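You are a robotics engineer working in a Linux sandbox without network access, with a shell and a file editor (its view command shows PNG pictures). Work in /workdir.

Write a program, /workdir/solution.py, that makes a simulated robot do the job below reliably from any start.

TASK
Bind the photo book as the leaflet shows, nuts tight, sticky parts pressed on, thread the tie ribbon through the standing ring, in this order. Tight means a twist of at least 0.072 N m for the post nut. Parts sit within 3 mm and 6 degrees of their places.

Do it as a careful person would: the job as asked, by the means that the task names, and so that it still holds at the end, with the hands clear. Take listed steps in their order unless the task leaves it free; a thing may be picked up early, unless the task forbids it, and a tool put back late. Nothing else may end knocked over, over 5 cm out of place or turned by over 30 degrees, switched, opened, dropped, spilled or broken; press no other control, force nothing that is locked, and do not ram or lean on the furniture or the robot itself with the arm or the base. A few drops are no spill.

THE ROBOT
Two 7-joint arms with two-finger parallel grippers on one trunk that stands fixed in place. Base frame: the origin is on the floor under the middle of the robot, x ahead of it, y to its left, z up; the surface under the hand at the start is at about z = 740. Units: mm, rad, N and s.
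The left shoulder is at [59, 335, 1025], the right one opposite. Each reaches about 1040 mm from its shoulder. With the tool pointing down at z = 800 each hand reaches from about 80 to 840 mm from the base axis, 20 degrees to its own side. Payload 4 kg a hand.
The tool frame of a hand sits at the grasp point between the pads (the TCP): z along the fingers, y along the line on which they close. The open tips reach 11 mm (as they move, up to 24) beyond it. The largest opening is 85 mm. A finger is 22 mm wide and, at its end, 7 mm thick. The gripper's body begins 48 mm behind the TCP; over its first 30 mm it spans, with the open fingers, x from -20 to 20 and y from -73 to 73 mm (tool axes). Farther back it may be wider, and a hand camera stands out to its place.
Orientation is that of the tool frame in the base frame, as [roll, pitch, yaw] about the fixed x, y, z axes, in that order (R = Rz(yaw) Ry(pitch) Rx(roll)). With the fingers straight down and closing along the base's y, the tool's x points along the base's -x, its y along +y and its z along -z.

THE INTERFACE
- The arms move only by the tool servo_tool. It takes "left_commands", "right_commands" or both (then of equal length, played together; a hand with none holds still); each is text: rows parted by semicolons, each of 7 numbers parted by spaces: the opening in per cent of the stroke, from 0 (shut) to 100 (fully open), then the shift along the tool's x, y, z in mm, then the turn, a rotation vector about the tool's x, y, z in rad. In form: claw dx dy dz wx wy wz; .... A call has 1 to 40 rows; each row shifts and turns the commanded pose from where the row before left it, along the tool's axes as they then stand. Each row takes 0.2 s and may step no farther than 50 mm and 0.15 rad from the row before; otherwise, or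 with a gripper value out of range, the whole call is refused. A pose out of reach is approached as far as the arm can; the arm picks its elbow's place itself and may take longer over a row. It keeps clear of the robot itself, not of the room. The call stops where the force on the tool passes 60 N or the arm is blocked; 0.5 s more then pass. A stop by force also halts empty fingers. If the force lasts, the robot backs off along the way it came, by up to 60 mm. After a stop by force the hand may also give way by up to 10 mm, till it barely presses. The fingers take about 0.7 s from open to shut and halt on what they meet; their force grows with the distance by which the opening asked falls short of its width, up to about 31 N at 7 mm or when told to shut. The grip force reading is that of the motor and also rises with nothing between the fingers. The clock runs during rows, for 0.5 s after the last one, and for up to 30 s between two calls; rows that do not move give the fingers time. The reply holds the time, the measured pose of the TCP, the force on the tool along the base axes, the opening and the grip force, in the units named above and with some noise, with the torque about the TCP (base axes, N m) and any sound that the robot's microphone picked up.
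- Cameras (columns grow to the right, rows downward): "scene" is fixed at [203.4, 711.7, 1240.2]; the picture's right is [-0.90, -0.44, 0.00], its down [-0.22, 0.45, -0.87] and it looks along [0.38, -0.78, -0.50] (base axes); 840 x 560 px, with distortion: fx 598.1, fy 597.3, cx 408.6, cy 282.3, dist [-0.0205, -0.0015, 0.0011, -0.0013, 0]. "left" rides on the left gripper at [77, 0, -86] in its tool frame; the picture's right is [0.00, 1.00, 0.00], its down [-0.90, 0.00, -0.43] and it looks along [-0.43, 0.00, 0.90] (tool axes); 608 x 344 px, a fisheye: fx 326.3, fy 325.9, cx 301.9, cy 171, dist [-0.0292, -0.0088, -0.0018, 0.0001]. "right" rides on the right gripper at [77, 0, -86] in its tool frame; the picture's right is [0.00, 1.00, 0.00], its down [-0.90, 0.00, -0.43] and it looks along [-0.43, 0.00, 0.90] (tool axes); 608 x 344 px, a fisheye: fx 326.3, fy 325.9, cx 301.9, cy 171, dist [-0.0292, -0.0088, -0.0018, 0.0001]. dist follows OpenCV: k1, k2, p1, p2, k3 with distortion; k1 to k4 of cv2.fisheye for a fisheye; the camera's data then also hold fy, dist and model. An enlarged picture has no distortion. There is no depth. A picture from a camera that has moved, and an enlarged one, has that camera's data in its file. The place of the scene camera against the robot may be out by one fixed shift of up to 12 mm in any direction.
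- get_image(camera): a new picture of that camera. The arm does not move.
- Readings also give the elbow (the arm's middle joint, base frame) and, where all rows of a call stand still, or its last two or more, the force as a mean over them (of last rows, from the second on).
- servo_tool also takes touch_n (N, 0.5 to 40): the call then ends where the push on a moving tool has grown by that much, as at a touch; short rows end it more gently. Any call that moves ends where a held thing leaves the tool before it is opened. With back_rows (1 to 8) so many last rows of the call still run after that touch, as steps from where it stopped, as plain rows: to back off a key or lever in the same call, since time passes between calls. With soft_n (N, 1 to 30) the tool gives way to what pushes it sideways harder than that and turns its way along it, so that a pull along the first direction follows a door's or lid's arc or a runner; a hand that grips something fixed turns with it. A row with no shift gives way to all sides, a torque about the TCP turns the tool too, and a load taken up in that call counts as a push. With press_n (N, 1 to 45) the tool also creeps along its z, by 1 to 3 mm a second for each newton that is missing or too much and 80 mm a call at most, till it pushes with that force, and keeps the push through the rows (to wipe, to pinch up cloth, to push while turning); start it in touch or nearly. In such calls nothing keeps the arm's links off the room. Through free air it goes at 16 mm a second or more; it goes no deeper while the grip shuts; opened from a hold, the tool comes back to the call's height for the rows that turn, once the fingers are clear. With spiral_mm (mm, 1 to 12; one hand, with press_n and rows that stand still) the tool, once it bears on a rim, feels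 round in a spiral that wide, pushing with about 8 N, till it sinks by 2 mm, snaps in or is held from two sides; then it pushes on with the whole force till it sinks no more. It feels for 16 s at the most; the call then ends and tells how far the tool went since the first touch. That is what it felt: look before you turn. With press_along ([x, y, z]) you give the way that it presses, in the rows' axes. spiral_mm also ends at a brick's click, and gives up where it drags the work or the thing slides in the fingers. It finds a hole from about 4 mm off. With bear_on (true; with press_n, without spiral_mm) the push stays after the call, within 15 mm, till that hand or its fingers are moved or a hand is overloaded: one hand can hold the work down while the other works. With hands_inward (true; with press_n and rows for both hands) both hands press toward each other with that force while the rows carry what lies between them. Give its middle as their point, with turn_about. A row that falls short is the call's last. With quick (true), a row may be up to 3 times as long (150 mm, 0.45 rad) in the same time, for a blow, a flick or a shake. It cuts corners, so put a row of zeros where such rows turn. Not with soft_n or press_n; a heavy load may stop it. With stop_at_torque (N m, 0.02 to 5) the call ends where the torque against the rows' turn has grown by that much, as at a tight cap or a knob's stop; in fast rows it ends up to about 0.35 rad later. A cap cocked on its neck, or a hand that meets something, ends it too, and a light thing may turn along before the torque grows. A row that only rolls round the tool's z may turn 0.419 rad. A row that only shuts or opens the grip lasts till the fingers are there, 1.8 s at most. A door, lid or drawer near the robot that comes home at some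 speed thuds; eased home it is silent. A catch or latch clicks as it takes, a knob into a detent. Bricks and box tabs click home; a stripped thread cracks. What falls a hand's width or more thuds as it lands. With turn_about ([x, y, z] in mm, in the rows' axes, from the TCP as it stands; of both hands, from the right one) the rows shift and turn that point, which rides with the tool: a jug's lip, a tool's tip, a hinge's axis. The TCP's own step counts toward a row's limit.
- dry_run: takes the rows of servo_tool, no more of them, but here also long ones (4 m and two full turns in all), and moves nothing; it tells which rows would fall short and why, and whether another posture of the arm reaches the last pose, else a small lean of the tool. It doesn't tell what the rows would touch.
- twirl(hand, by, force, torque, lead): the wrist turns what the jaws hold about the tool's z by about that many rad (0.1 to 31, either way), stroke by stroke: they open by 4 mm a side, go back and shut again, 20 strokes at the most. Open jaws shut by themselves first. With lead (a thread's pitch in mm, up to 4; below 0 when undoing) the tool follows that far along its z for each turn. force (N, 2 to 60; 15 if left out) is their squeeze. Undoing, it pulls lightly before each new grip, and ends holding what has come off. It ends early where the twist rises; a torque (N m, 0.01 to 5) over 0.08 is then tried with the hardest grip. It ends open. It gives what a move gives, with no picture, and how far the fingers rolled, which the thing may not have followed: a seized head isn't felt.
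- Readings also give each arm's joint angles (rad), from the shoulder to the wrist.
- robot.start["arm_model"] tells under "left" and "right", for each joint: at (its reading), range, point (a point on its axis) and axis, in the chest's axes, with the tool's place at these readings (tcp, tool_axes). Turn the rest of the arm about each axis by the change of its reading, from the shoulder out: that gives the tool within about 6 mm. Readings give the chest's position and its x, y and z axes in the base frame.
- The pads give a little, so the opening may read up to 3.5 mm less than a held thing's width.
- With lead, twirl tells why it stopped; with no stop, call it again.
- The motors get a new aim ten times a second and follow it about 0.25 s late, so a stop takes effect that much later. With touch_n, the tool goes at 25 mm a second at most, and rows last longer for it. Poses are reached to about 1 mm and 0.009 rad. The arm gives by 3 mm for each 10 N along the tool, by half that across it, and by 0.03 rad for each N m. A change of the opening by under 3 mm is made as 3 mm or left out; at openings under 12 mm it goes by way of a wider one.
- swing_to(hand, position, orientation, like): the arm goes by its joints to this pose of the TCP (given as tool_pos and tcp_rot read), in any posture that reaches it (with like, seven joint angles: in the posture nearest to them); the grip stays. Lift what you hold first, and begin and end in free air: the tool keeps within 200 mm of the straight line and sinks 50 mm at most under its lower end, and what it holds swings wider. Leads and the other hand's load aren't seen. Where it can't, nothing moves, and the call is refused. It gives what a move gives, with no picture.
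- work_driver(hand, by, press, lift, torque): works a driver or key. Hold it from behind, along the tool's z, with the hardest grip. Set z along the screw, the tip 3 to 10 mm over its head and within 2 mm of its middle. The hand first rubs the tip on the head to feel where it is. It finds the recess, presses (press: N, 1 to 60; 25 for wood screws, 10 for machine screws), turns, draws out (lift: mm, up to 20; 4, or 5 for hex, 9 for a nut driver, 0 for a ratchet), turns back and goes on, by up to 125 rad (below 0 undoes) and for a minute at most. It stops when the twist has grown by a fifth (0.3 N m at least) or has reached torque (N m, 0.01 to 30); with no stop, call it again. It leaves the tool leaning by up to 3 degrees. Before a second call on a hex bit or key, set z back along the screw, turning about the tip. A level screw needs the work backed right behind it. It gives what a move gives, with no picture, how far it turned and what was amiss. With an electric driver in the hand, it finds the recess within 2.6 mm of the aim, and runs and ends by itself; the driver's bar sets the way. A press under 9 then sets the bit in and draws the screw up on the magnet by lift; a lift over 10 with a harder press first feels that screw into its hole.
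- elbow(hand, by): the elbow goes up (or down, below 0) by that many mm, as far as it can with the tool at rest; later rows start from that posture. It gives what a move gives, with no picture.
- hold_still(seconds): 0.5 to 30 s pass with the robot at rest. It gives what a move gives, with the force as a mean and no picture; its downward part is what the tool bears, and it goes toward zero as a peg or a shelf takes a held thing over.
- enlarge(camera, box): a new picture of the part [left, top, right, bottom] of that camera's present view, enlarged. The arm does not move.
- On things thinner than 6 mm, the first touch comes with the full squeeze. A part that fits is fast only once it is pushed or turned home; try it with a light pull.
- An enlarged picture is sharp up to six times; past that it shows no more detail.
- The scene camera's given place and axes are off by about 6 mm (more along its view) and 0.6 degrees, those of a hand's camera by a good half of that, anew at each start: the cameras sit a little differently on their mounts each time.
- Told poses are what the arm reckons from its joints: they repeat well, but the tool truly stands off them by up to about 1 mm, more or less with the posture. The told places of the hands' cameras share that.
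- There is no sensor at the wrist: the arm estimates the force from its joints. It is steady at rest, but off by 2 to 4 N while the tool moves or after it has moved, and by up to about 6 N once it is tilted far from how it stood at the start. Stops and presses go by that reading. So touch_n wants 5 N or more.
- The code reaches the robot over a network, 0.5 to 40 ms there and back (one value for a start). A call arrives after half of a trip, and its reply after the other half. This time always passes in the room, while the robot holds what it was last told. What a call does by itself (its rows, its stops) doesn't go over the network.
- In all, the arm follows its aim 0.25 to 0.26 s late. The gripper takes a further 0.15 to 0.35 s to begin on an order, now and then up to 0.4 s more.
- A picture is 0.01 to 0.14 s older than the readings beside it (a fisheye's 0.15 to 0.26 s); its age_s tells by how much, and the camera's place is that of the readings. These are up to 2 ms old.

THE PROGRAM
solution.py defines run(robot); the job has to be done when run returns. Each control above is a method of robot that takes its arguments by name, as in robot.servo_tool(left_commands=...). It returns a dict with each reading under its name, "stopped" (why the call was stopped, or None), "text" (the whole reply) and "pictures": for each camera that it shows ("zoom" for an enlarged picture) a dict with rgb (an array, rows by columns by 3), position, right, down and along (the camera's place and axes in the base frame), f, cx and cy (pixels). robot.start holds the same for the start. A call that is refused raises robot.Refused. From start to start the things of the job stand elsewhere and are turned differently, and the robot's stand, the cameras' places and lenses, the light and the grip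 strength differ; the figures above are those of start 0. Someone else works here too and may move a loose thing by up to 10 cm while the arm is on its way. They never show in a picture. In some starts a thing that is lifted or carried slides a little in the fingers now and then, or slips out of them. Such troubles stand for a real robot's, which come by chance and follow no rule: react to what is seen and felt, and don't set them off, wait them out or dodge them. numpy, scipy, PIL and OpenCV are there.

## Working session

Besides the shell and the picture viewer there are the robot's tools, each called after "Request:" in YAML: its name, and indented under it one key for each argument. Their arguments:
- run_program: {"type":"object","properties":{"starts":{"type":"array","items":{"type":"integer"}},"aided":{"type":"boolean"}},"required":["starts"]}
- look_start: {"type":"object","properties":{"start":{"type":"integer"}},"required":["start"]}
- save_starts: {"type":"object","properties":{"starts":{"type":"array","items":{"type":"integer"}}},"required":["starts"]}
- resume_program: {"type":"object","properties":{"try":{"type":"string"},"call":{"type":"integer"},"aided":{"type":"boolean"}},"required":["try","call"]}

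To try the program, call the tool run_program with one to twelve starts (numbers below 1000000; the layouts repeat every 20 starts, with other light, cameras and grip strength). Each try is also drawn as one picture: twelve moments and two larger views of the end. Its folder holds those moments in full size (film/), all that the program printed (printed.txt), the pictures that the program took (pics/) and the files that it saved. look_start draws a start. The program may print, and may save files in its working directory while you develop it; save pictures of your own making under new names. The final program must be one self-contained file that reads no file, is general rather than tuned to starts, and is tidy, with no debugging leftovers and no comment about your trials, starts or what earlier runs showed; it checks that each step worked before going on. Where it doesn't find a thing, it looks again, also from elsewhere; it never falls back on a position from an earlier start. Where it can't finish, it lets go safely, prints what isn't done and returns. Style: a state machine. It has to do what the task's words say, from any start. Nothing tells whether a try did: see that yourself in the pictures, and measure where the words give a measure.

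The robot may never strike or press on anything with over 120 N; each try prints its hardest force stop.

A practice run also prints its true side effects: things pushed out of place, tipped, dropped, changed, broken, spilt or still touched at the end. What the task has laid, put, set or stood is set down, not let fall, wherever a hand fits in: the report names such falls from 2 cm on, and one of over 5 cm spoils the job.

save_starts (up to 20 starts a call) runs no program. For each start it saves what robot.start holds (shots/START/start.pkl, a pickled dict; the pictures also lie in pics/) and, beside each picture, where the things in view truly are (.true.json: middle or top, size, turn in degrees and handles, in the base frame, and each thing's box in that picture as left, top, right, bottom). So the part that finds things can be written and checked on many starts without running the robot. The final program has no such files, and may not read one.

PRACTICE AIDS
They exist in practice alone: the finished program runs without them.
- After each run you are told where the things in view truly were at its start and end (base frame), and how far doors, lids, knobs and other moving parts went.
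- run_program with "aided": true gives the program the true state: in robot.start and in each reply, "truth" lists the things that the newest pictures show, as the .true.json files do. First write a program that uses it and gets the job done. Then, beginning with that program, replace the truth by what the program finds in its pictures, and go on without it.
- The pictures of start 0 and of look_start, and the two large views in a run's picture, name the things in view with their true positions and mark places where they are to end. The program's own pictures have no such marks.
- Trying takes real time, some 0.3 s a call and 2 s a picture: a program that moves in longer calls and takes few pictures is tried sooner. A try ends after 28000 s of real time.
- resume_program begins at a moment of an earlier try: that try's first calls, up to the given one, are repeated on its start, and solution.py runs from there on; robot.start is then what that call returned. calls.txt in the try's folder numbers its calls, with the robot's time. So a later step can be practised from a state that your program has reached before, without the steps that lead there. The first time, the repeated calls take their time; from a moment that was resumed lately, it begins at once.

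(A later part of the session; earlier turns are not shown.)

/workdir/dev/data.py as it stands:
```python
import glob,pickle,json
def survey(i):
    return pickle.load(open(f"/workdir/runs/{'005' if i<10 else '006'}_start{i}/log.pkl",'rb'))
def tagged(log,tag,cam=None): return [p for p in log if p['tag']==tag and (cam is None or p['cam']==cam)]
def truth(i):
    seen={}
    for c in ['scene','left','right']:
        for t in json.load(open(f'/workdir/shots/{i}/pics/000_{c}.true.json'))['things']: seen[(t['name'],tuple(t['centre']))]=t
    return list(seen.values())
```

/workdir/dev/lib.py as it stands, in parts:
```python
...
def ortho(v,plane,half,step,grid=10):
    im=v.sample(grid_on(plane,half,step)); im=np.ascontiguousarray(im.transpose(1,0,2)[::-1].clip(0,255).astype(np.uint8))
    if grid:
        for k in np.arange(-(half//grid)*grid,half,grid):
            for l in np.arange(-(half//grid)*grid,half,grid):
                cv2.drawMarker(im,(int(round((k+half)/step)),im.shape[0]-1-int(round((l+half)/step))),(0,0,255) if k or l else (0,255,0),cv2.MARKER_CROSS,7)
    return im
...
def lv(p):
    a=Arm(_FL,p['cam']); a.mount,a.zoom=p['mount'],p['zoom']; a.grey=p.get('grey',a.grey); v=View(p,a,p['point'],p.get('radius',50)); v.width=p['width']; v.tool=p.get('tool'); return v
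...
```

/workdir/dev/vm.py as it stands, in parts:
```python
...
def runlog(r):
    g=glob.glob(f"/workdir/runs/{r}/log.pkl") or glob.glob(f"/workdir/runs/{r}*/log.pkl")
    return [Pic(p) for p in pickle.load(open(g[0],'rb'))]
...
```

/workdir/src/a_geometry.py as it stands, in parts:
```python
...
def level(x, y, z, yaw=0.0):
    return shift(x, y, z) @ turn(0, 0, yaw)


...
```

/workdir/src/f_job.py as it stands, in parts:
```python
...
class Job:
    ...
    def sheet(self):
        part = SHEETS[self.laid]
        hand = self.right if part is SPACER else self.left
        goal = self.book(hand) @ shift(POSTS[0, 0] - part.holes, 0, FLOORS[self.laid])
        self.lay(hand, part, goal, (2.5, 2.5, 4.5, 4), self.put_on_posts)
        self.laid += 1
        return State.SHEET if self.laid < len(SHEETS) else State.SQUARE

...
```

View /workdir/tmp/b.png

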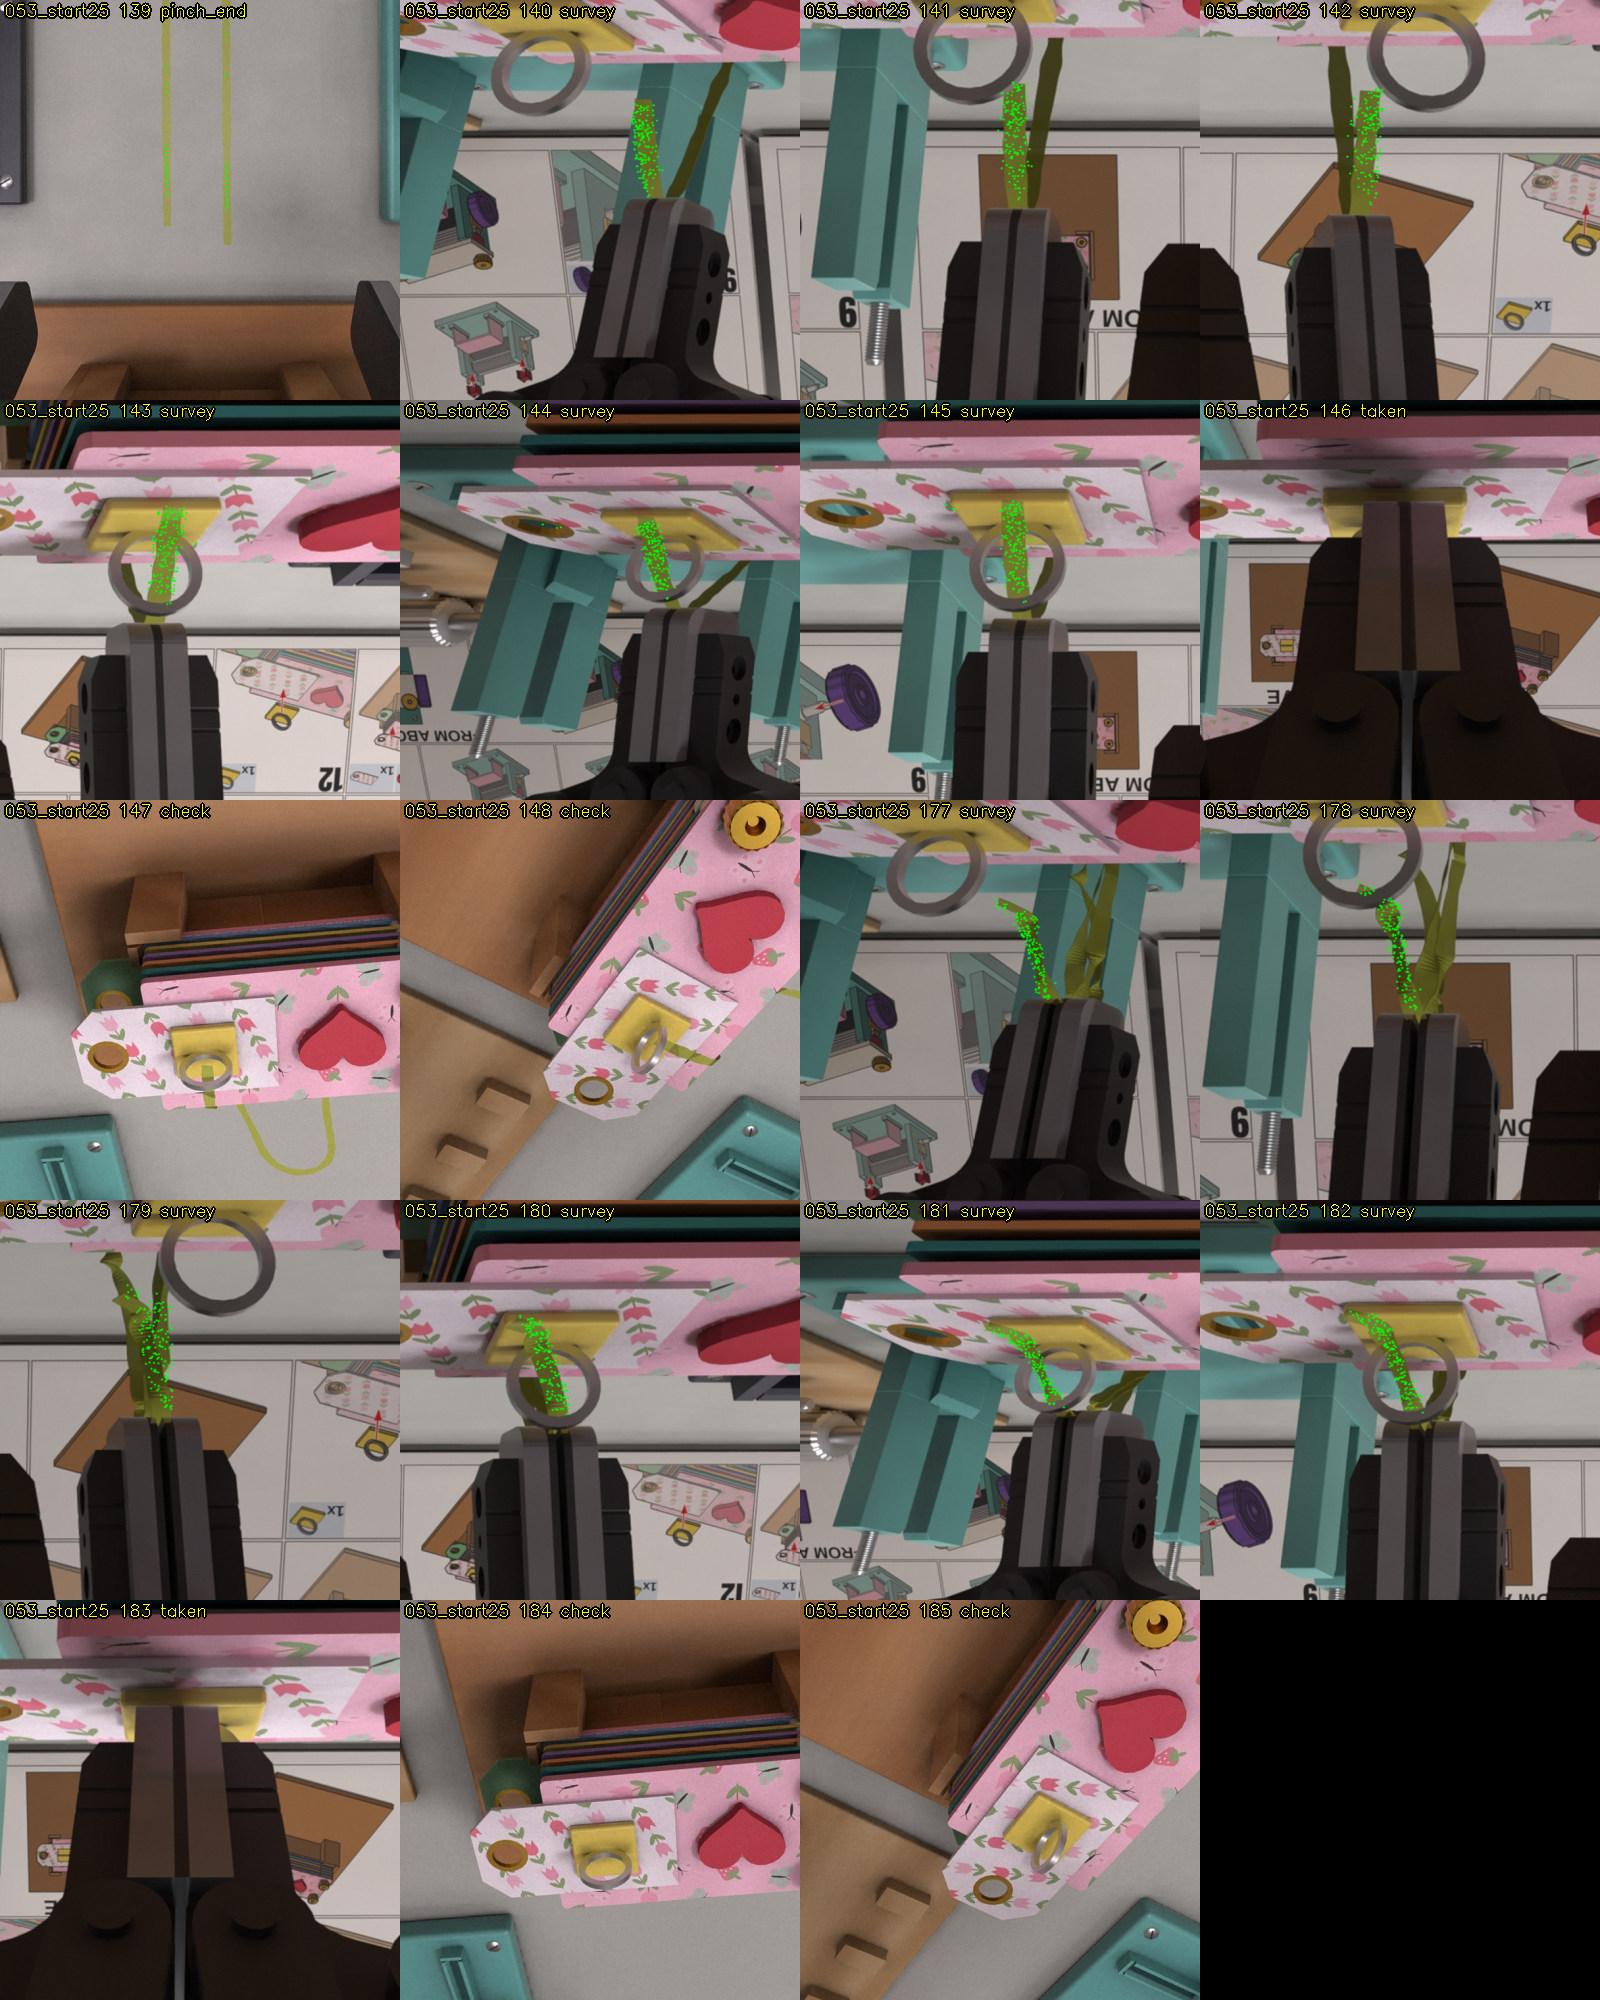

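View /workdir/tmp/a.png

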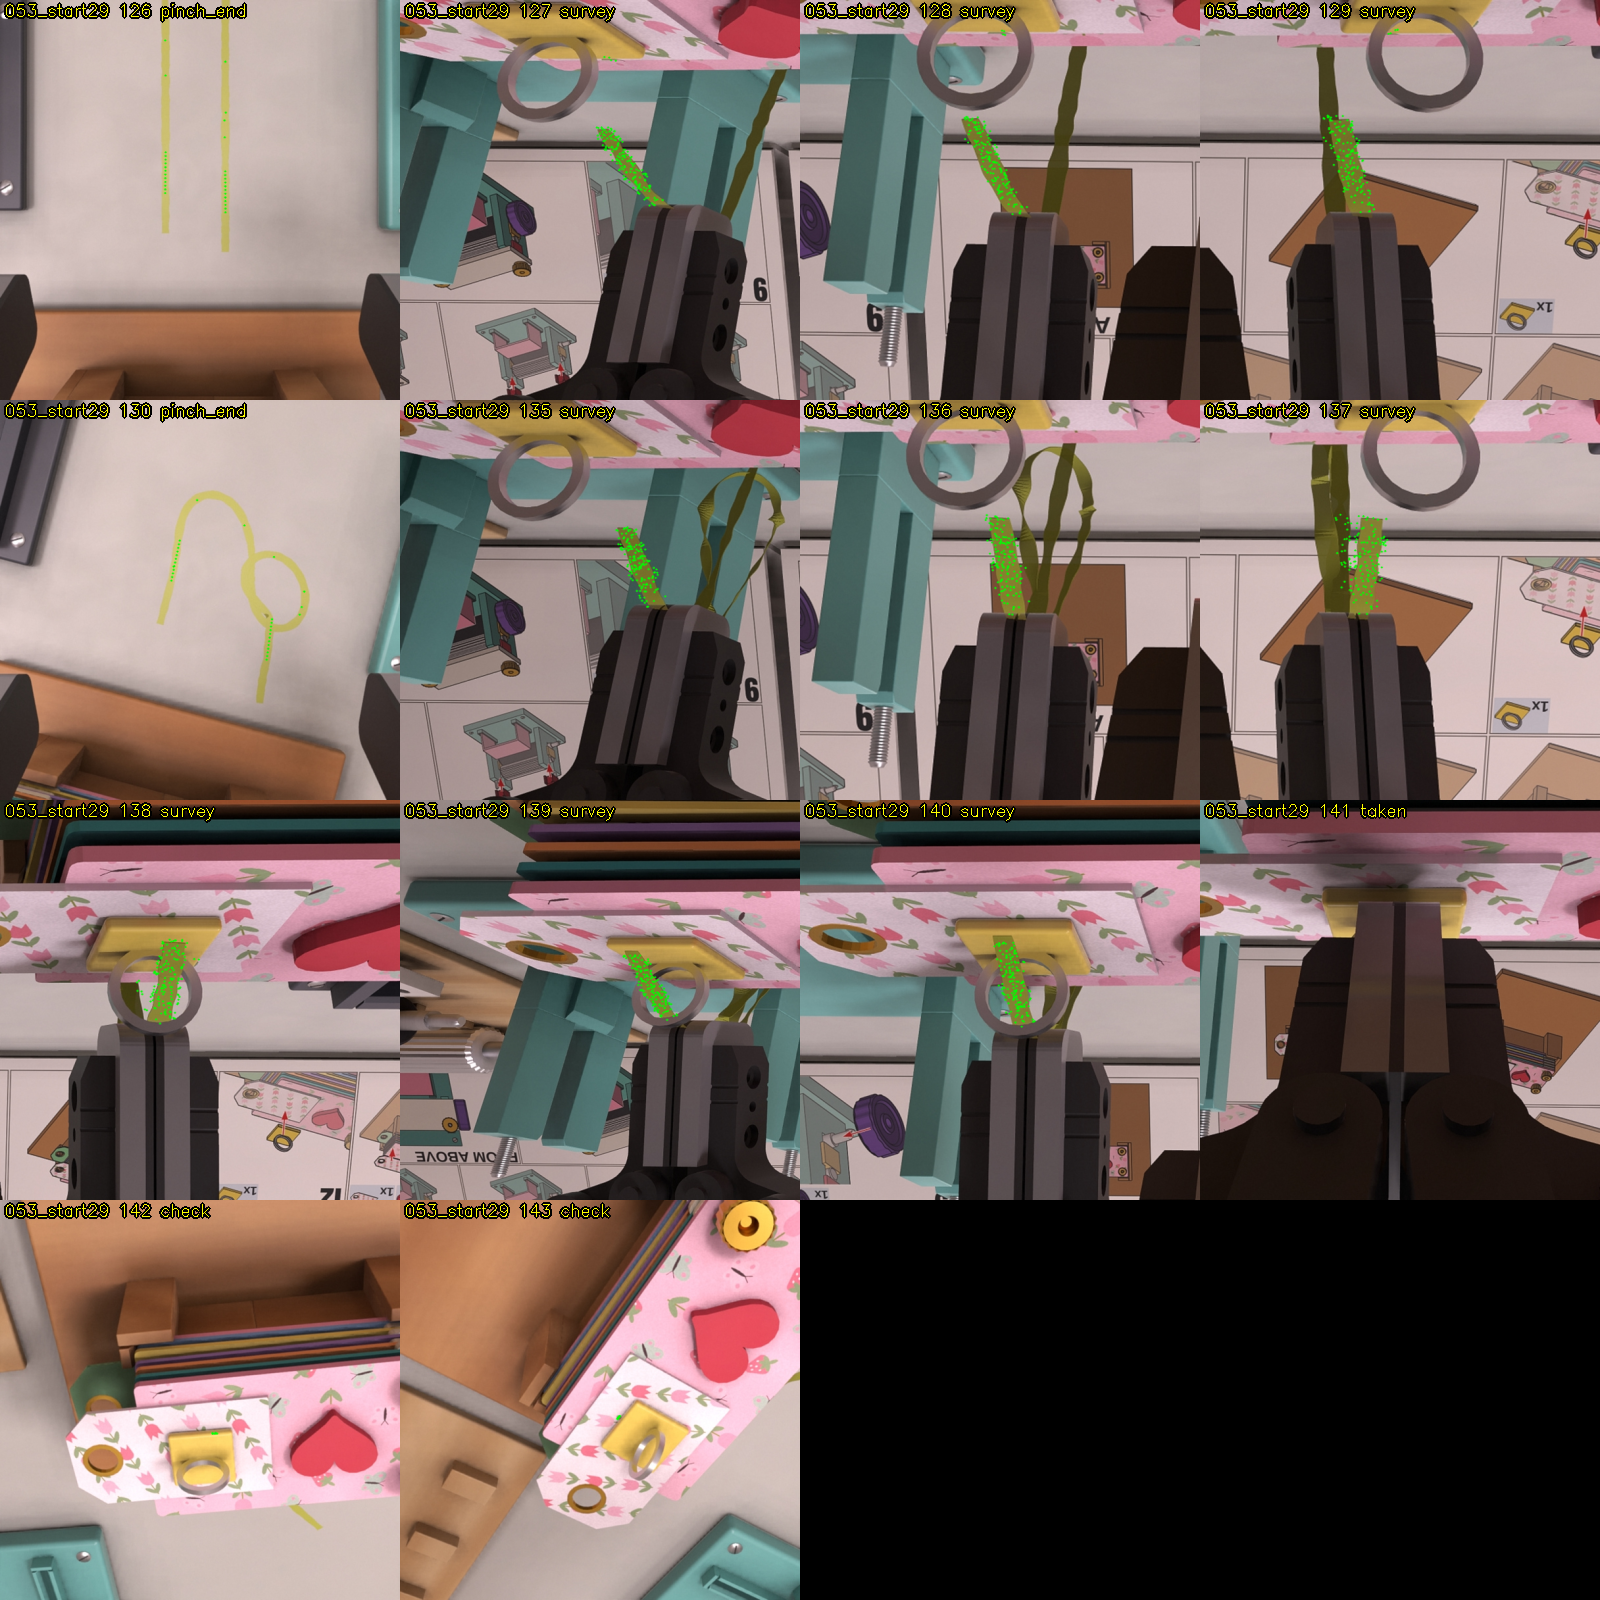

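```bash
cd /workdir; for d in runs/046_* runs/049_* runs/051_* runs/053_*; do echo "# $(basename $d)"; grep -E "through root|over lean|While threading|pinch \[|^END" $d/out.txt | awk '/pinch \[/{p=$0; next} /through root/{print p " |" $0; next} {print}' | cut -c1-150 | sed 's/   */ /g' | head -12; done 2>/dev/null | grep -v "^END" | head -150
```

```text
# 046_start1
While threading the ribbon: no free end of the right length shows at the fingers.
While threading the ribbon: no free end of the right length shows at the fingers.
While threading the ribbon: no free end of the right length shows at the fingers.
While threading the ribbon: no end of the ribbon is to be seen.
While threading the ribbon: no end of the ribbon is to be seen.
# 046_start12
While threading the ribbon: the ribbon's end has not come through the standing ring.
While threading the ribbon: no free end of the right length shows at the fingers.
While threading the ribbon: no free end of the right length shows at the fingers.
 over lean -9 [13.64 -1.41 0.83] corner [-4.2 1.25 1.47]
# 046_start14
 over lean 8 [13.47 0.16 -0.04] corner [-4.8 0.49 1.24]
# 046_start2
While threading the ribbon: swing_to was refused: it found no way there; nothing moved.
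While threading the ribbon: swing_to was refused: it found no way there; nothing moved.
While threading the ribbon: no free end of the right length shows at the fingers.
While threading the ribbon: swing_to was refused: it found no way there; nothing moved.
While threading the ribbon: no free end of the right length shows at the fingers.
# 046_start3
 over lean 5 [13.25 -2.83 -1.6 ] corner [-5.01 -0.19 0.02]
While threading the ribbon: the ribbon does not run through the standing ring.
While threading the ribbon: no end of the ribbon is to be seen.
While threading the ribbon: no end of the ribbon is to be seen.
While threading the ribbon: no end of the ribbon is to be seen.
While threading the ribbon: no end of the ribbon is to be seen.
# 046_start8
 over lean 4 [13.35 -1.87 -0.51] corner [-4.67 -0.54 0.37]
# 049_start0
While threading the ribbon: the fingers meet something behind the standing ring.
While threading the ribbon: no end of the ribbon can be got hold of.
While threading the ribbon: no end of the ribbon can be got hold of.
While threading the ribbon: no end of the ribbon can be got hold of.
While threading the ribbon: no end of the ribbon can be got hold of.
# 049_start15
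While threading the ribbon: no free end of the right length shows at the fingers.
While threading the ribbon: no end of the ribbon can be got hold of.
While threading the ribbon: no end of the ribbon can be got hold of.
While threading the ribbon: no end of the ribbon can be got hold of.
While threading the ribbon: no end of the ribbon can be got hold of.
# 049_start17
While threading the ribbon: no end of the ribbon can be got hold of.
While threading the ribbon: no end of the ribbon can be got hold of.
While threading the ribbon: no end of the ribbon can be got hold of.
While threading the ribbon: no end of the ribbon can be got hold of.
While threading the ribbon: no end of the ribbon can be got hold of.
# 049_start2
While threading the ribbon: no end of the ribbon can be got hold of.
While threading the ribbon: no end of the ribbon can be got hold of.
While threading the ribbon: no end of the ribbon can be got hold of.
While threading the ribbon: no end of the ribbon can be got hold of.
While threading the ribbon: no end of the ribbon can be got hold of.
# 049_start6
While threading the ribbon: no end of the ribbon can be got hold of.
While threading the ribbon: no end of the ribbon can be got hold of.
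While threading the ribbon: no end of the ribbon can be got hold of.
While threading the ribbon: no end of the ribbon can be got hold of.
While threading the ribbon: no end of the ribbon can be got hold of.
# 049_start8
 over lean 4 [14.41 -2.8 -5.84] corner [-5.57 3.05 -6.92]
While threading the ribbon: the ribbon does not run through the standing ring.
While threading the ribbon: no free end of the right length shows at the fingers.
While threading the ribbon: no end of the ribbon can be got hold of.
While threading the ribbon: no end of the ribbon can be got hold of.
While threading the ribbon: no end of the ribbon can be got hold of.
# 049_start9
While threading the ribbon: no end of the ribbon can be got hold of.
While threading the ribbon: no end of the ribbon can be got hold of.
While threading the ribbon: no end of the ribbon can be got hold of.
While threading the ribbon: no end of the ribbon can be got hold of.
While threading the ribbon: no end of the ribbon can be got hold of.
# 051_start0
 pinch [-16. 128.] lean 0 | through root [ 4.5 0.96 -1. ] tip [22.81 0.06 -8.7 ] droop 23
 over lean -16 [12.46 0.31 -0.48] corner [-4.38 -1.42 2.3 ]
# 051_start1
 pinch [ 15. 116.] lean 0 | through root [ 4.41 1.2 -2.85] tip [ 18.8 0.71 -11.91] droop 32
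 over lean -16 [12.45 -0.64 -2.7 ] corner [-3.25 -1.8 4. ]
# 051_start12
 pinch [ 18. 116.] lean 0 | through root [ 4.61 -2.74 -1.36] tip [21.33 -6.65 -9.03] droop 24
 over lean -16 [12.71 -4.05 -0.75] corner [-3.24 2.1 2.41]
# 051_start14
 pinch [ 17. 116.] lean 0 | through root [ 4.34 -0.19 1.09] tip [23.49 -1.3 3.58] droop -7
 over lean 8 [12.64 -0.2 1.53] corner [-4.17 0.44 1.09]
# 051_start15
 pinch [ 16. 117.] lean 12 | through root [ 4.42 2.97 -2.61] tip [ 22.94 1.88 -12.18] droop 27
 over lean -5 [12.07 4.2 -8.02] corner [-3.46 -2.86 4.89]
While threading the ribbon: the fingers meet something before the standing ring.
 pinch [-16. 129.] lean 15 | through root [ 4.75 2.95 -3.59] tip [ 21.92 1.44 -14.36] droop 32
 over lean -5 [ 11.71 -0.34 -10.62] corner [-4.01 -2.92 6.46]
While threading the ribbon: the fingers meet something before the standing ring.
While threading the ribbon: the right arm was stopped on its way.
While threading the ribbon: the fingers do not come down beside the ribbon.
While threading the ribbon: no end of the ribbon can be got hold of.
 pinch [50. 98.] lean 5 | through root [ 4.47 1.91 -4.67] tip [ 11.67 3.38 -17.57] droop 60
 pinch [50. 98.] lean 5 | through root [ 4.3 1.48 -5.36] tip [ 10.39 1.73 -17.47] droop 63
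 pinch [50. 98.] lean 5 | through root [ 4.26 0.96 -5.23] tip [ 9.4 0.66 -17.08] droop 67
# 051_start17
 pinch [-13. 124.] lean 23 | through root [ 4.31 -1.37 2.17] tip [15.35 -1.78 7.12] droop -24
While threading the ribbon: the ribbon's end has not come through the standing ring.
 pinch [-10. 124.] lean 21 | through root [ 4.31 0.37 -1.31] tip [ 24.59 2.25 -14.77] droop 33
 over lean 4 [12.42 2.69 -4.98] corner [-3.79 -0.79 3.9 ]
# 051_start18
 pinch [-15. 129.] lean 8 | through root [ 4.53 0.29 -2.42] tip [ 20.51 1.25 -15.52] droop 39
 over lean -11 [12.4 -0.2 -4.13] corner [-3.83 -0.51 3.71]
While threading the ribbon: the left arm was stopped on its way.
# 051_start2
 pinch [-16. 128.] lean 20 | through root [ 4.2 -1.96 0.28] tip [26.4 -1.07 -3.12] droop 9
 over lean 0 [12.59 2.07 -0.52] corner [-3.66 2.55 1.64]
While threading the ribbon: the fingers meet something before the standing ring.
 pinch [ 14. 108.] lean 17 | through root [ 4.2 0.31 -0.89] tip [24.14 -0.32 -4.21] droop 9
 over lean 0 [12.4 -1.89 0.72] corner [-3.72 -0.69 3.54]
While threading the ribbon: the fingers meet something before the standing ring.
 pinch [36. 97.] lean 10 | through root [ 4.45 0.94 -0.98] tip [21.77 2.24 -8.47] droop 23
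 pinch [36. 97.] lean 10 | through root [ 4.29 -0.45 -5.87] tip [ 12.93 4.45 -19.12] droop 53
 over lean 0 [11.76 5.04 -7.25] corner [-3.78 -0.03 7.36]
While threading the ribbon: the fingers meet something before the standing ring.
 pinch [ 38. 105.] lean 12 | through root [ 4.41 2. -1.21] tip [ 19.42 5.08 -10.71] droop 32
 over lean 0 [12.4 1.6 -4.16] corner [-3.09 -2.68 3.74]
# 051_start3
 pinch [ 18. 117.] lean 0 | through root [ 4.47 -2.59 -0.9 ] tip [ 17.51 -10.45 -11.57] droop 35
While threading the ribbon: the left arm was stopped on its way.
 pinch [-14. 129.] lean 0 | through root [ 4.42 -1.5 -1.9 ] tip [25.2 -0.49 -9.88] droop 21
 over lean -14 [12.32 0.97 1.8 ] corner [-3.46 1.47 3.42]
While threading the ribbon: the fingers meet something before the standing ring.
 pinch [-40. 94.] lean 0 | through root [ 4.43 -1.25 -4.34] tip [ 17.89 -0.41 -15.26] droop 39
 over lean -14 [12.36 0.31 -3.24] corner [-3.32 0.9 5.35]
While threading the ribbon: the fingers meet something before the standing ring.
 pinch [-38. 104.] lean 0 | through root [ 4.73 -2.34 1.88] tip [22.45 0.38 -0.37] droop 7
 over lean -7 [12.51 2.36 2.15] corner [-3.16 2.51 -0.59]
While threading the ribbon: the fingers meet something before the standing ring.
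 pinch [ 29. 108.] lean 0 | through root [ 4.67 -2.01 -0.65] tip [20.21 -7.75 -8.25] droop 25
# 051_start5
 pinch [ 17. 117.] lean 3 | through root [ 4.25 1.09 -3.41] tip [ 19.81 2.02 -13.16] droop 32
 over lean -13 [12.55 1.37 -2.8 ] corner [-3.97 -1.11 4.73]
# 051_start8
 pinch [ 16. 119.] lean 17 | through root [ 4.02 1.44 -0.08] tip [27.69 0.78 -4.17] droop 10
 over lean 4 [12.06 3.48 -8.75] corner [-4.38 -1.98 2.14]
While threading the ribbon: the fingers meet something before the standing ring.
 pinch [-14. 124.] lean 20 | through root [ 4.26 -0.7 -1.42] tip [23.04 1.33 -8.7 ] droop 21
 over lean 4 [12.11 -3.52 -8.85] corner [-3.44 0.85 3.36]
While threading the ribbon: the fingers meet something before the standing ring.
While threading the ribbon: the left arm was stopped on its way.
While threading the ribbon: no end of the ribbon can be got hold of.
While threading the ribbon: the left arm was stopped on its way.
While threading the ribbon: the right arm does not reach its goal.
# 051_start9
 pinch [-15. 124.] lean 2 | through root [ 4.41 -0.05 -3.83] tip [18.3 -0.84 -8.65] droop 19
 over lean -16 [12.18 -0.35 0.88] corner [-3.44 0.11 4.58]
# 053_start15
# 053_start20
```

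```bash
cd /workdir; for s in 20 22 25 28 29 37 54; do echo "# $s"; awk '/^== .* GREEN_TAG/{p=1} /^== .* SHEET/{p=0} p' runs/053_start$s/out.txt | grep -E "^==|off|STOP|jaws|push|While|regauge|measure_jig" | cut -c1-150 | sed 's/|.*//' | grep -v "^==" | awk '!/measure_jig/ || (++n%2==0)'; done
```

```text
# 20
    fit [44] measure_jig/green_tag 0.92 [534.3 -43.2 789.6] rpy [  0.    0.  -89.4] 
    jaws right t 538.1 18:53:16 [ 433.7 -419.1  774.3] F [0.3, 0.0, 0.5] w 39.9 g 17.6
    fit [48] regauge/put_in_recess 0.95 [533.9 -88.3 804.7] rpy [ -0.1  -3.  -88.8] 
    fit [48] regauge/put_in_recess 0.95 [533.9 -88.3 804.7] rpy [ -0.1  -3.  -88.8] 
    jaws right t 554.2 18:53:36 [ 535.6 -117.4  808.6] F [0.8, 2.0, 0.1] w 46.4 g 0.0
    off [-0.8 -0.2  0.5] rpy [ 0.1 -0.5 -0.1]
    fit [50] measure_jig/back_cover 0.91 [534.3 -42.7 789.6] rpy [  0.    0.  -89.4] 
    jaws right t 583.6 18:53:56 [422.9  34.4 791. ] F [0.9, -0.9, 1.1] w 42.4 g 22.3
    fit [52] regauge/put_between_guides 0.91 [533.9 -42.7 810.4] rpy [  0.1  -0.4 -89.7] 
    fit [52] regauge/put_between_guides 0.91 [533.9 -42.7 810.4] rpy [  0.1  -0.4 -89.7] 
    jaws right t 597.1 18:54:09 [534.5   0.4 831. ] F [0.9, -0.2, 0.7] w 54.4 g 0.1
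    off [ 1.  -0.8  0.7] rpy [-0.5 -0.6 -0.2]
    STOP play/go/lower/push touch [534.6, -72.6, 818.0] [0.5, -0.4, 1.4]
    push right t 635.7 18:54:38 [534.8 -72.7 817.8] F [0.6, -0.1, 1.4] w 0.0 g 16.0
# 22
    fit [44] measure_jig/green_tag 0.93 [684.9 -45.  788.6] rpy [  0.   -0.  -90.5] 
    jaws right t 539.4 18:52:53 [ 595.6 -399.1  774.1] F [-1.1, -0.8, 2.5] w 39.9 g 19.7
    fit [48] regauge/put_in_recess 0.98 [684.3 -90.  805. ] rpy [  0.2  -0.3 -90.6] 
    fit [48] regauge/put_in_recess 0.98 [684.3 -90.  805.1] rpy [  0.2  -0.3 -90.6] 
    jaws right t 555.1 18:53:11 [ 684.  -118.6  808.4] F [0.1, -0.8, 2.2] w 46.4 g 0.0
    off [0.8 0.8 0. ] rpy [ 0.  -1.9  0.2]
    fit [50] measure_jig/back_cover 0.90 [684.9 -45.2 788.5] rpy [  0.   -0.  -90.5] 
    jaws right t 573.5 18:53:25 [576.9  32.  789.9] F [1.0, -0.9, 1.1] w 42.6 g 19.4
    fit [52] regauge/put_between_guides 0.55 [685.  -44.2 809.5] rpy [  0.2  -0.4 -90.4] 
    fit [52] regauge/put_between_guides 0.54 [685.  -44.1 809.5] rpy [  0.2  -0.4 -90.3] 
    jaws right t 586.9 18:53:37 [685.3  -5.2 831.7] F [-0.2, -1.2, -0.8] w 54.3 g 0.2
    off [0.1 0.8 0. ] rpy [ 0.1 -0.   0. ]
    STOP play/go/lower/push touch [684.6, -75.6, 815.5] [-0.4, -0.4, 1.4]
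    push right t 617.7 18:54:08 [684.8 -75.4 815.5] F [-0.4, -0.3, 1.7] w 0.0 g 14.9
# 25
    fit [44] measure_jig/green_tag 0.96 [634.1 -95.2 789.5] rpy [  0.   -0.  -89.9] 
    jaws right t 573.6 18:53:34 [ 551.3 -464.6  774.8] F [1.7, 0.8, 0.4] w 40.0 g 19.0
    fit [48] regauge/put_in_recess 0.97 [ 633.9 -140.6  804.9] rpy [ -0.2  -0.2 -90. ] 
    fit [48] regauge/put_in_recess 0.97 [ 633.9 -140.6  804.9] rpy [ -0.2  -0.2 -90. ] 
    jaws right t 590.0 18:53:52 [ 633.8 -168.6  806.8] F [-0.6, 0.5, -1.5] w 46.4 g 0.0
    off [-0.2 -0.2  0.5] rpy [-0.1 -1.8  0.2]
    fit [50] measure_jig/back_cover 0.94 [634.  -95.4 789.8] rpy [  0.   0. -90.] 
    jaws right t 619.4 18:54:12 [525.3 -16.6 790.9] F [-0.1, 0.1, 0.3] w 42.4 g 24.1
    fit [52] regauge/put_between_guides 0.41 [632.7 -91.7 810.8] rpy [  0.   -1.9 -90.4] 
    fit [52] regauge/put_between_guides 0.34 [633.1 -91.7 810.9] rpy [  0.   -0.8 -90.5] 
While laying the back cover in the jig: the back cover has shifted in the fingers.
    STOP play/go/lower/set_down touch [525.6, -16.7, 799.9] [0.3, -1.0, 1.5]
    jaws right t 635.0 18:54:27 [525.7 -16.6 800. ] F [0.8, 0.7, 1.4] w 52.0 g 0.0
    fit [53] measure_jig/back_cover 0.77 [634.1 -96.2 789.4] rpy [  0.   -0.  -89.8] 
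    jaws right t 713.4 18:55:20 [525.8 -13.  791. ] F [0.8, -0.6, 0.0] w 42.4 g 24.3
    fit [59] regauge/put_between_guides 0.92 [633.8 -96.5 810.3] rpy [  0.1   0.1 -89.8] 
    fit [59] regauge/put_between_guides 0.92 [633.8 -96.5 810.3] rpy [  0.1   0.1 -89.8] 
    jaws right t 727.0 18:55:30 [634.1 -52.1 830.4] F [-0.1, 0.5, 0.7] w 54.4 g 0.1
    off [-0.8 -0.1  0.7] rpy [-0.1 -0.1  0.1]
    STOP play/go/lower/push touch [634.5, -125.7, 816.3] [-0.5, 0.3, 1.1]
    push right t 766.9 18:56:02 [ 634.  -125.6  816.1] F [0.4, 0.6, 1.2] w 0.0 g 30.5
# 28
    fit [44] measure_jig/green_tag 0.97 [685.1  54.2 789.3] rpy [  0.   -0.  -89.9] 
    jaws right t 559.6 18:53:49 [ 606.6 -313.6  775.9] F [-0.7, 0.0, 1.3] w 40.0 g 17.3
    fit [48] regauge/put_in_recess 0.95 [684.8   8.7 806.2] rpy [  0.2  -0.2 -89.7] 
    fit [48] regauge/put_in_recess 0.95 [684.8   8.7 806.2] rpy [  0.2  -0.2 -89.7] 
    jaws right t 575.6 18:54:06 [684.5 -19.1 809.5] F [-1.1, -2.2, -0.7] w 46.4 g 0.1
    off [ 0.7 -0.5  1.2] rpy [-0.1 -2.  -0.1]
    fit [50] measure_jig/back_cover 0.94 [685.   54.1 789.5] rpy [  0.   -0.  -89.9] 
    jaws right t 594.9 18:54:20 [576.8 125.3 790. ] F [-1.6, 0.2, -0.5] w 42.3 g 22.4
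    fit [52] regauge/put_between_guides 0.45 [685.4  53.9 810. ] rpy [ -0.1  -1.8 -89.9] 
    fit [52] regauge/put_between_guides 0.56 [685.3  58.4 809.8] rpy [ -0.1  -1.8 -89.8] 
    jaws right t 608.6 18:54:31 [685.1  90.  831.1] F [-0.9, 0.1, 0.3] w 54.5 g 0.0
    off [0.  0.1 1.4] rpy [ 0.  -0.2 -0.4]
    STOP play/go/lower/push touch [683.9, 24.3, 816.9] [-1.9, -0.7, -0.2]
    push right t 640.8 18:55:02 [684.   24.1 817.2] F [-1.7, -1.1, -0.2] w 0.0 g 30.6
# 29
    fit [44] measure_jig/green_tag 0.94 [584.8 -45.  789.5] rpy [  0.   -0.  -90.5] 
    jaws right t 525.8 18:52:51 [ 489.4 -403.4  775.2] F [-1.0, 0.7, -1.1] w 40.0 g 18.3
    fit [48] regauge/put_in_recess 0.85 [585.3 -90.7 803.4] rpy [  0.   -0.6 -89.8] 
    fit [48] regauge/put_in_recess 0.85 [585.3 -90.7 803.4] rpy [  0.   -0.6 -89.8] 
    jaws right t 541.9 18:53:11 [ 583.7 -119.2  807.8] F [0.3, 0.9, 0.2] w 46.3 g 0.2
    off [0.2 0.4 1.3] rpy [-0.5 -1.8  0.1]
    fit [50] measure_jig/back_cover 0.92 [585.1 -44.8 789.5] rpy [  0.   -0.  -90.5] 
    jaws right t 572.0 18:53:32 [475.1  33.  791.1] F [0.3, 1.5, 1.2] w 42.4 g 23.7
    fit [52] regauge/put_between_guides 0.90 [585.6 -45.8 810.2] rpy [  0.1   0.1 -90.3] 
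    fit [52] regauge/put_between_guides 0.90 [585.6 -45.8 810.2] rpy [  0.1   0.1 -90.3] 
    jaws right t 585.5 18:53:44 [585.3  -1.2 830.8] F [1.1, 2.0, 0.3] w 54.3 g 0.1
    off [-0.2  0.7  0.8] rpy [-0.1 -1.5  0.4]
    STOP play/go/lower/push touch [585.5, -74.7, 817.2] [0.1, 0.2, 0.5]
    push right t 624.4 18:54:15 [585.1 -75.1 817.3] F [-0.2, 0.6, -0.4] w 0.0 g 19.4
# 37
    fit [52] measure_jig/green_tag 1.00 [685.5   4.6 789.5] rpy [  0.    0.  -90.1] 
    jaws right t 593.4 18:54:26 [ 578.3 -354.5  774.2] F [-0.7, -0.4, 0.6] w 40.0 g 17.7
    fit [56] regauge/put_in_recess 0.96 [685.7 -41.2 804.6] rpy [  0.2  -0.4 -90. ] 
    fit [56] regauge/put_in_recess 0.96 [685.7 -41.2 804.6] rpy [  0.2  -0.4 -90. ] 
    jaws right t 609.3 18:54:44 [685.1 -68.7 807.9] F [0.0, 0.8, 0.9] w 46.3 g 0.1
    off [-0.3  0.1  0.6] rpy [-0.  -1.9  0. ]
    fit [58] measure_jig/back_cover 0.96 [685.4   4.7 789.2] rpy [  0.   -0.  -90.1] 
    jaws right t 627.4 18:54:57 [576.6  78.4 789.6] F [-0.4, 1.1, 0.2] w 42.4 g 26.1
    fit [60] regauge/put_between_guides 0.48 [685.5   4.4 809. ] rpy [ -0.1  -2.1 -90.2] 
    fit [60] regauge/put_between_guides 0.50 [685.5   9.9 808.8] rpy [ -0.1  -2.4 -90.2] 
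    jaws right t 640.9 18:55:09 [685.8  41.2 830.8] F [0.1, 1.6, 0.7] w 54.5 g 0.0
    off [0.5 0.5 1.7] rpy [ 0.  -1.1 -0.3]
    STOP play/go/lower/push touch [685.8, -25.5, 817.8] [0.3, 0.4, 2.9]
    push right t 671.2 18:55:36 [685.5 -25.7 817.6] F [-0.9, -0.6, 2.0] w 0.0 g 26.3
# 54
    fit [44] measure_jig/green_tag 0.99 [484.8 -93.9 789.5] rpy [  0.   0. -90.] 
    jaws right t 572.4 18:53:12 [ 397.8 -481.7  775.1] F [-1.0, 0.3, -0.3] w 40.0 g 19.2
    fit [48] regauge/put_in_recess 0.99 [ 484.1 -139.3  804.7] rpy [  0.1   0.  -90.1] 
    fit [48] regauge/put_in_recess 0.99 [ 484.1 -139.3  804.7] rpy [  0.1   0.  -90.1] 
    jaws right t 588.9 18:53:29 [ 484.2 -167.   809.8] F [-0.8, 1.0, -0.2] w 46.4 g 0.0
    off [-0.3 -0.6  0.7] rpy [-0.1 -1.7 -0.2]
    fit [50] measure_jig/back_cover 0.98 [484.6 -94.  789.6] rpy [  0.   0. -90.] 
    jaws right t 619.3 18:53:50 [374.  -15.4 791. ] F [-1.0, 1.6, -0.9] w 42.4 g 24.7
    fit [52] regauge/put_between_guides 0.90 [484.1 -93.9 810.1] rpy [ -0.1  -0.1 -89.6] 
    fit [52] regauge/put_between_guides 0.90 [484.1 -93.9 810.1] rpy [ -0.1  -0.1 -89.6] 
    jaws right t 633.0 18:54:01 [484.8 -50.4 832. ] F [-0.4, 1.1, -1.0] w 54.3 g 0.0
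    off [-0.2  0.1  0.4] rpy [-0.1  0.2 -0. ]
    STOP play/go/lower/push touch [484.6, -123.7, 816.9] [-0.7, 0.0, -0.1]
    push right t 671.6 18:54:31 [ 484.5 -123.7  816.9] F [0.3, 0.3, -1.1] w 0.0 g 15.2
```

```bash
cd /workdir; cat > tmp/g.py <<'E'
exec(open('/workdir/dev/lib.py').read())
ims=[];lab=[]
for s in (20,29,37,22):
    L=runlog(f'053_start{s}')
    ids=[[i for i,p in enumerate(L) if p['state']==st and p['tag']=='measure_laid'][k] for st,k in (('GREEN_TAG',-1),('BACK_COVER',-1),('PRESS_COVER',0))]
    for i in ids:
        v=lv(L[i]); ref=lv(L[ids[1]]).middle
        ims.append(ortho(v,level(ref[0],ref[1]-45,790),45,0.2)); lab.append(f'{s} {i} {L[i]["state"]}')
sheet(ims,'tmp/a.png',3,450,lab)
E
python tmp/g.py
```

```text
(no output)
```

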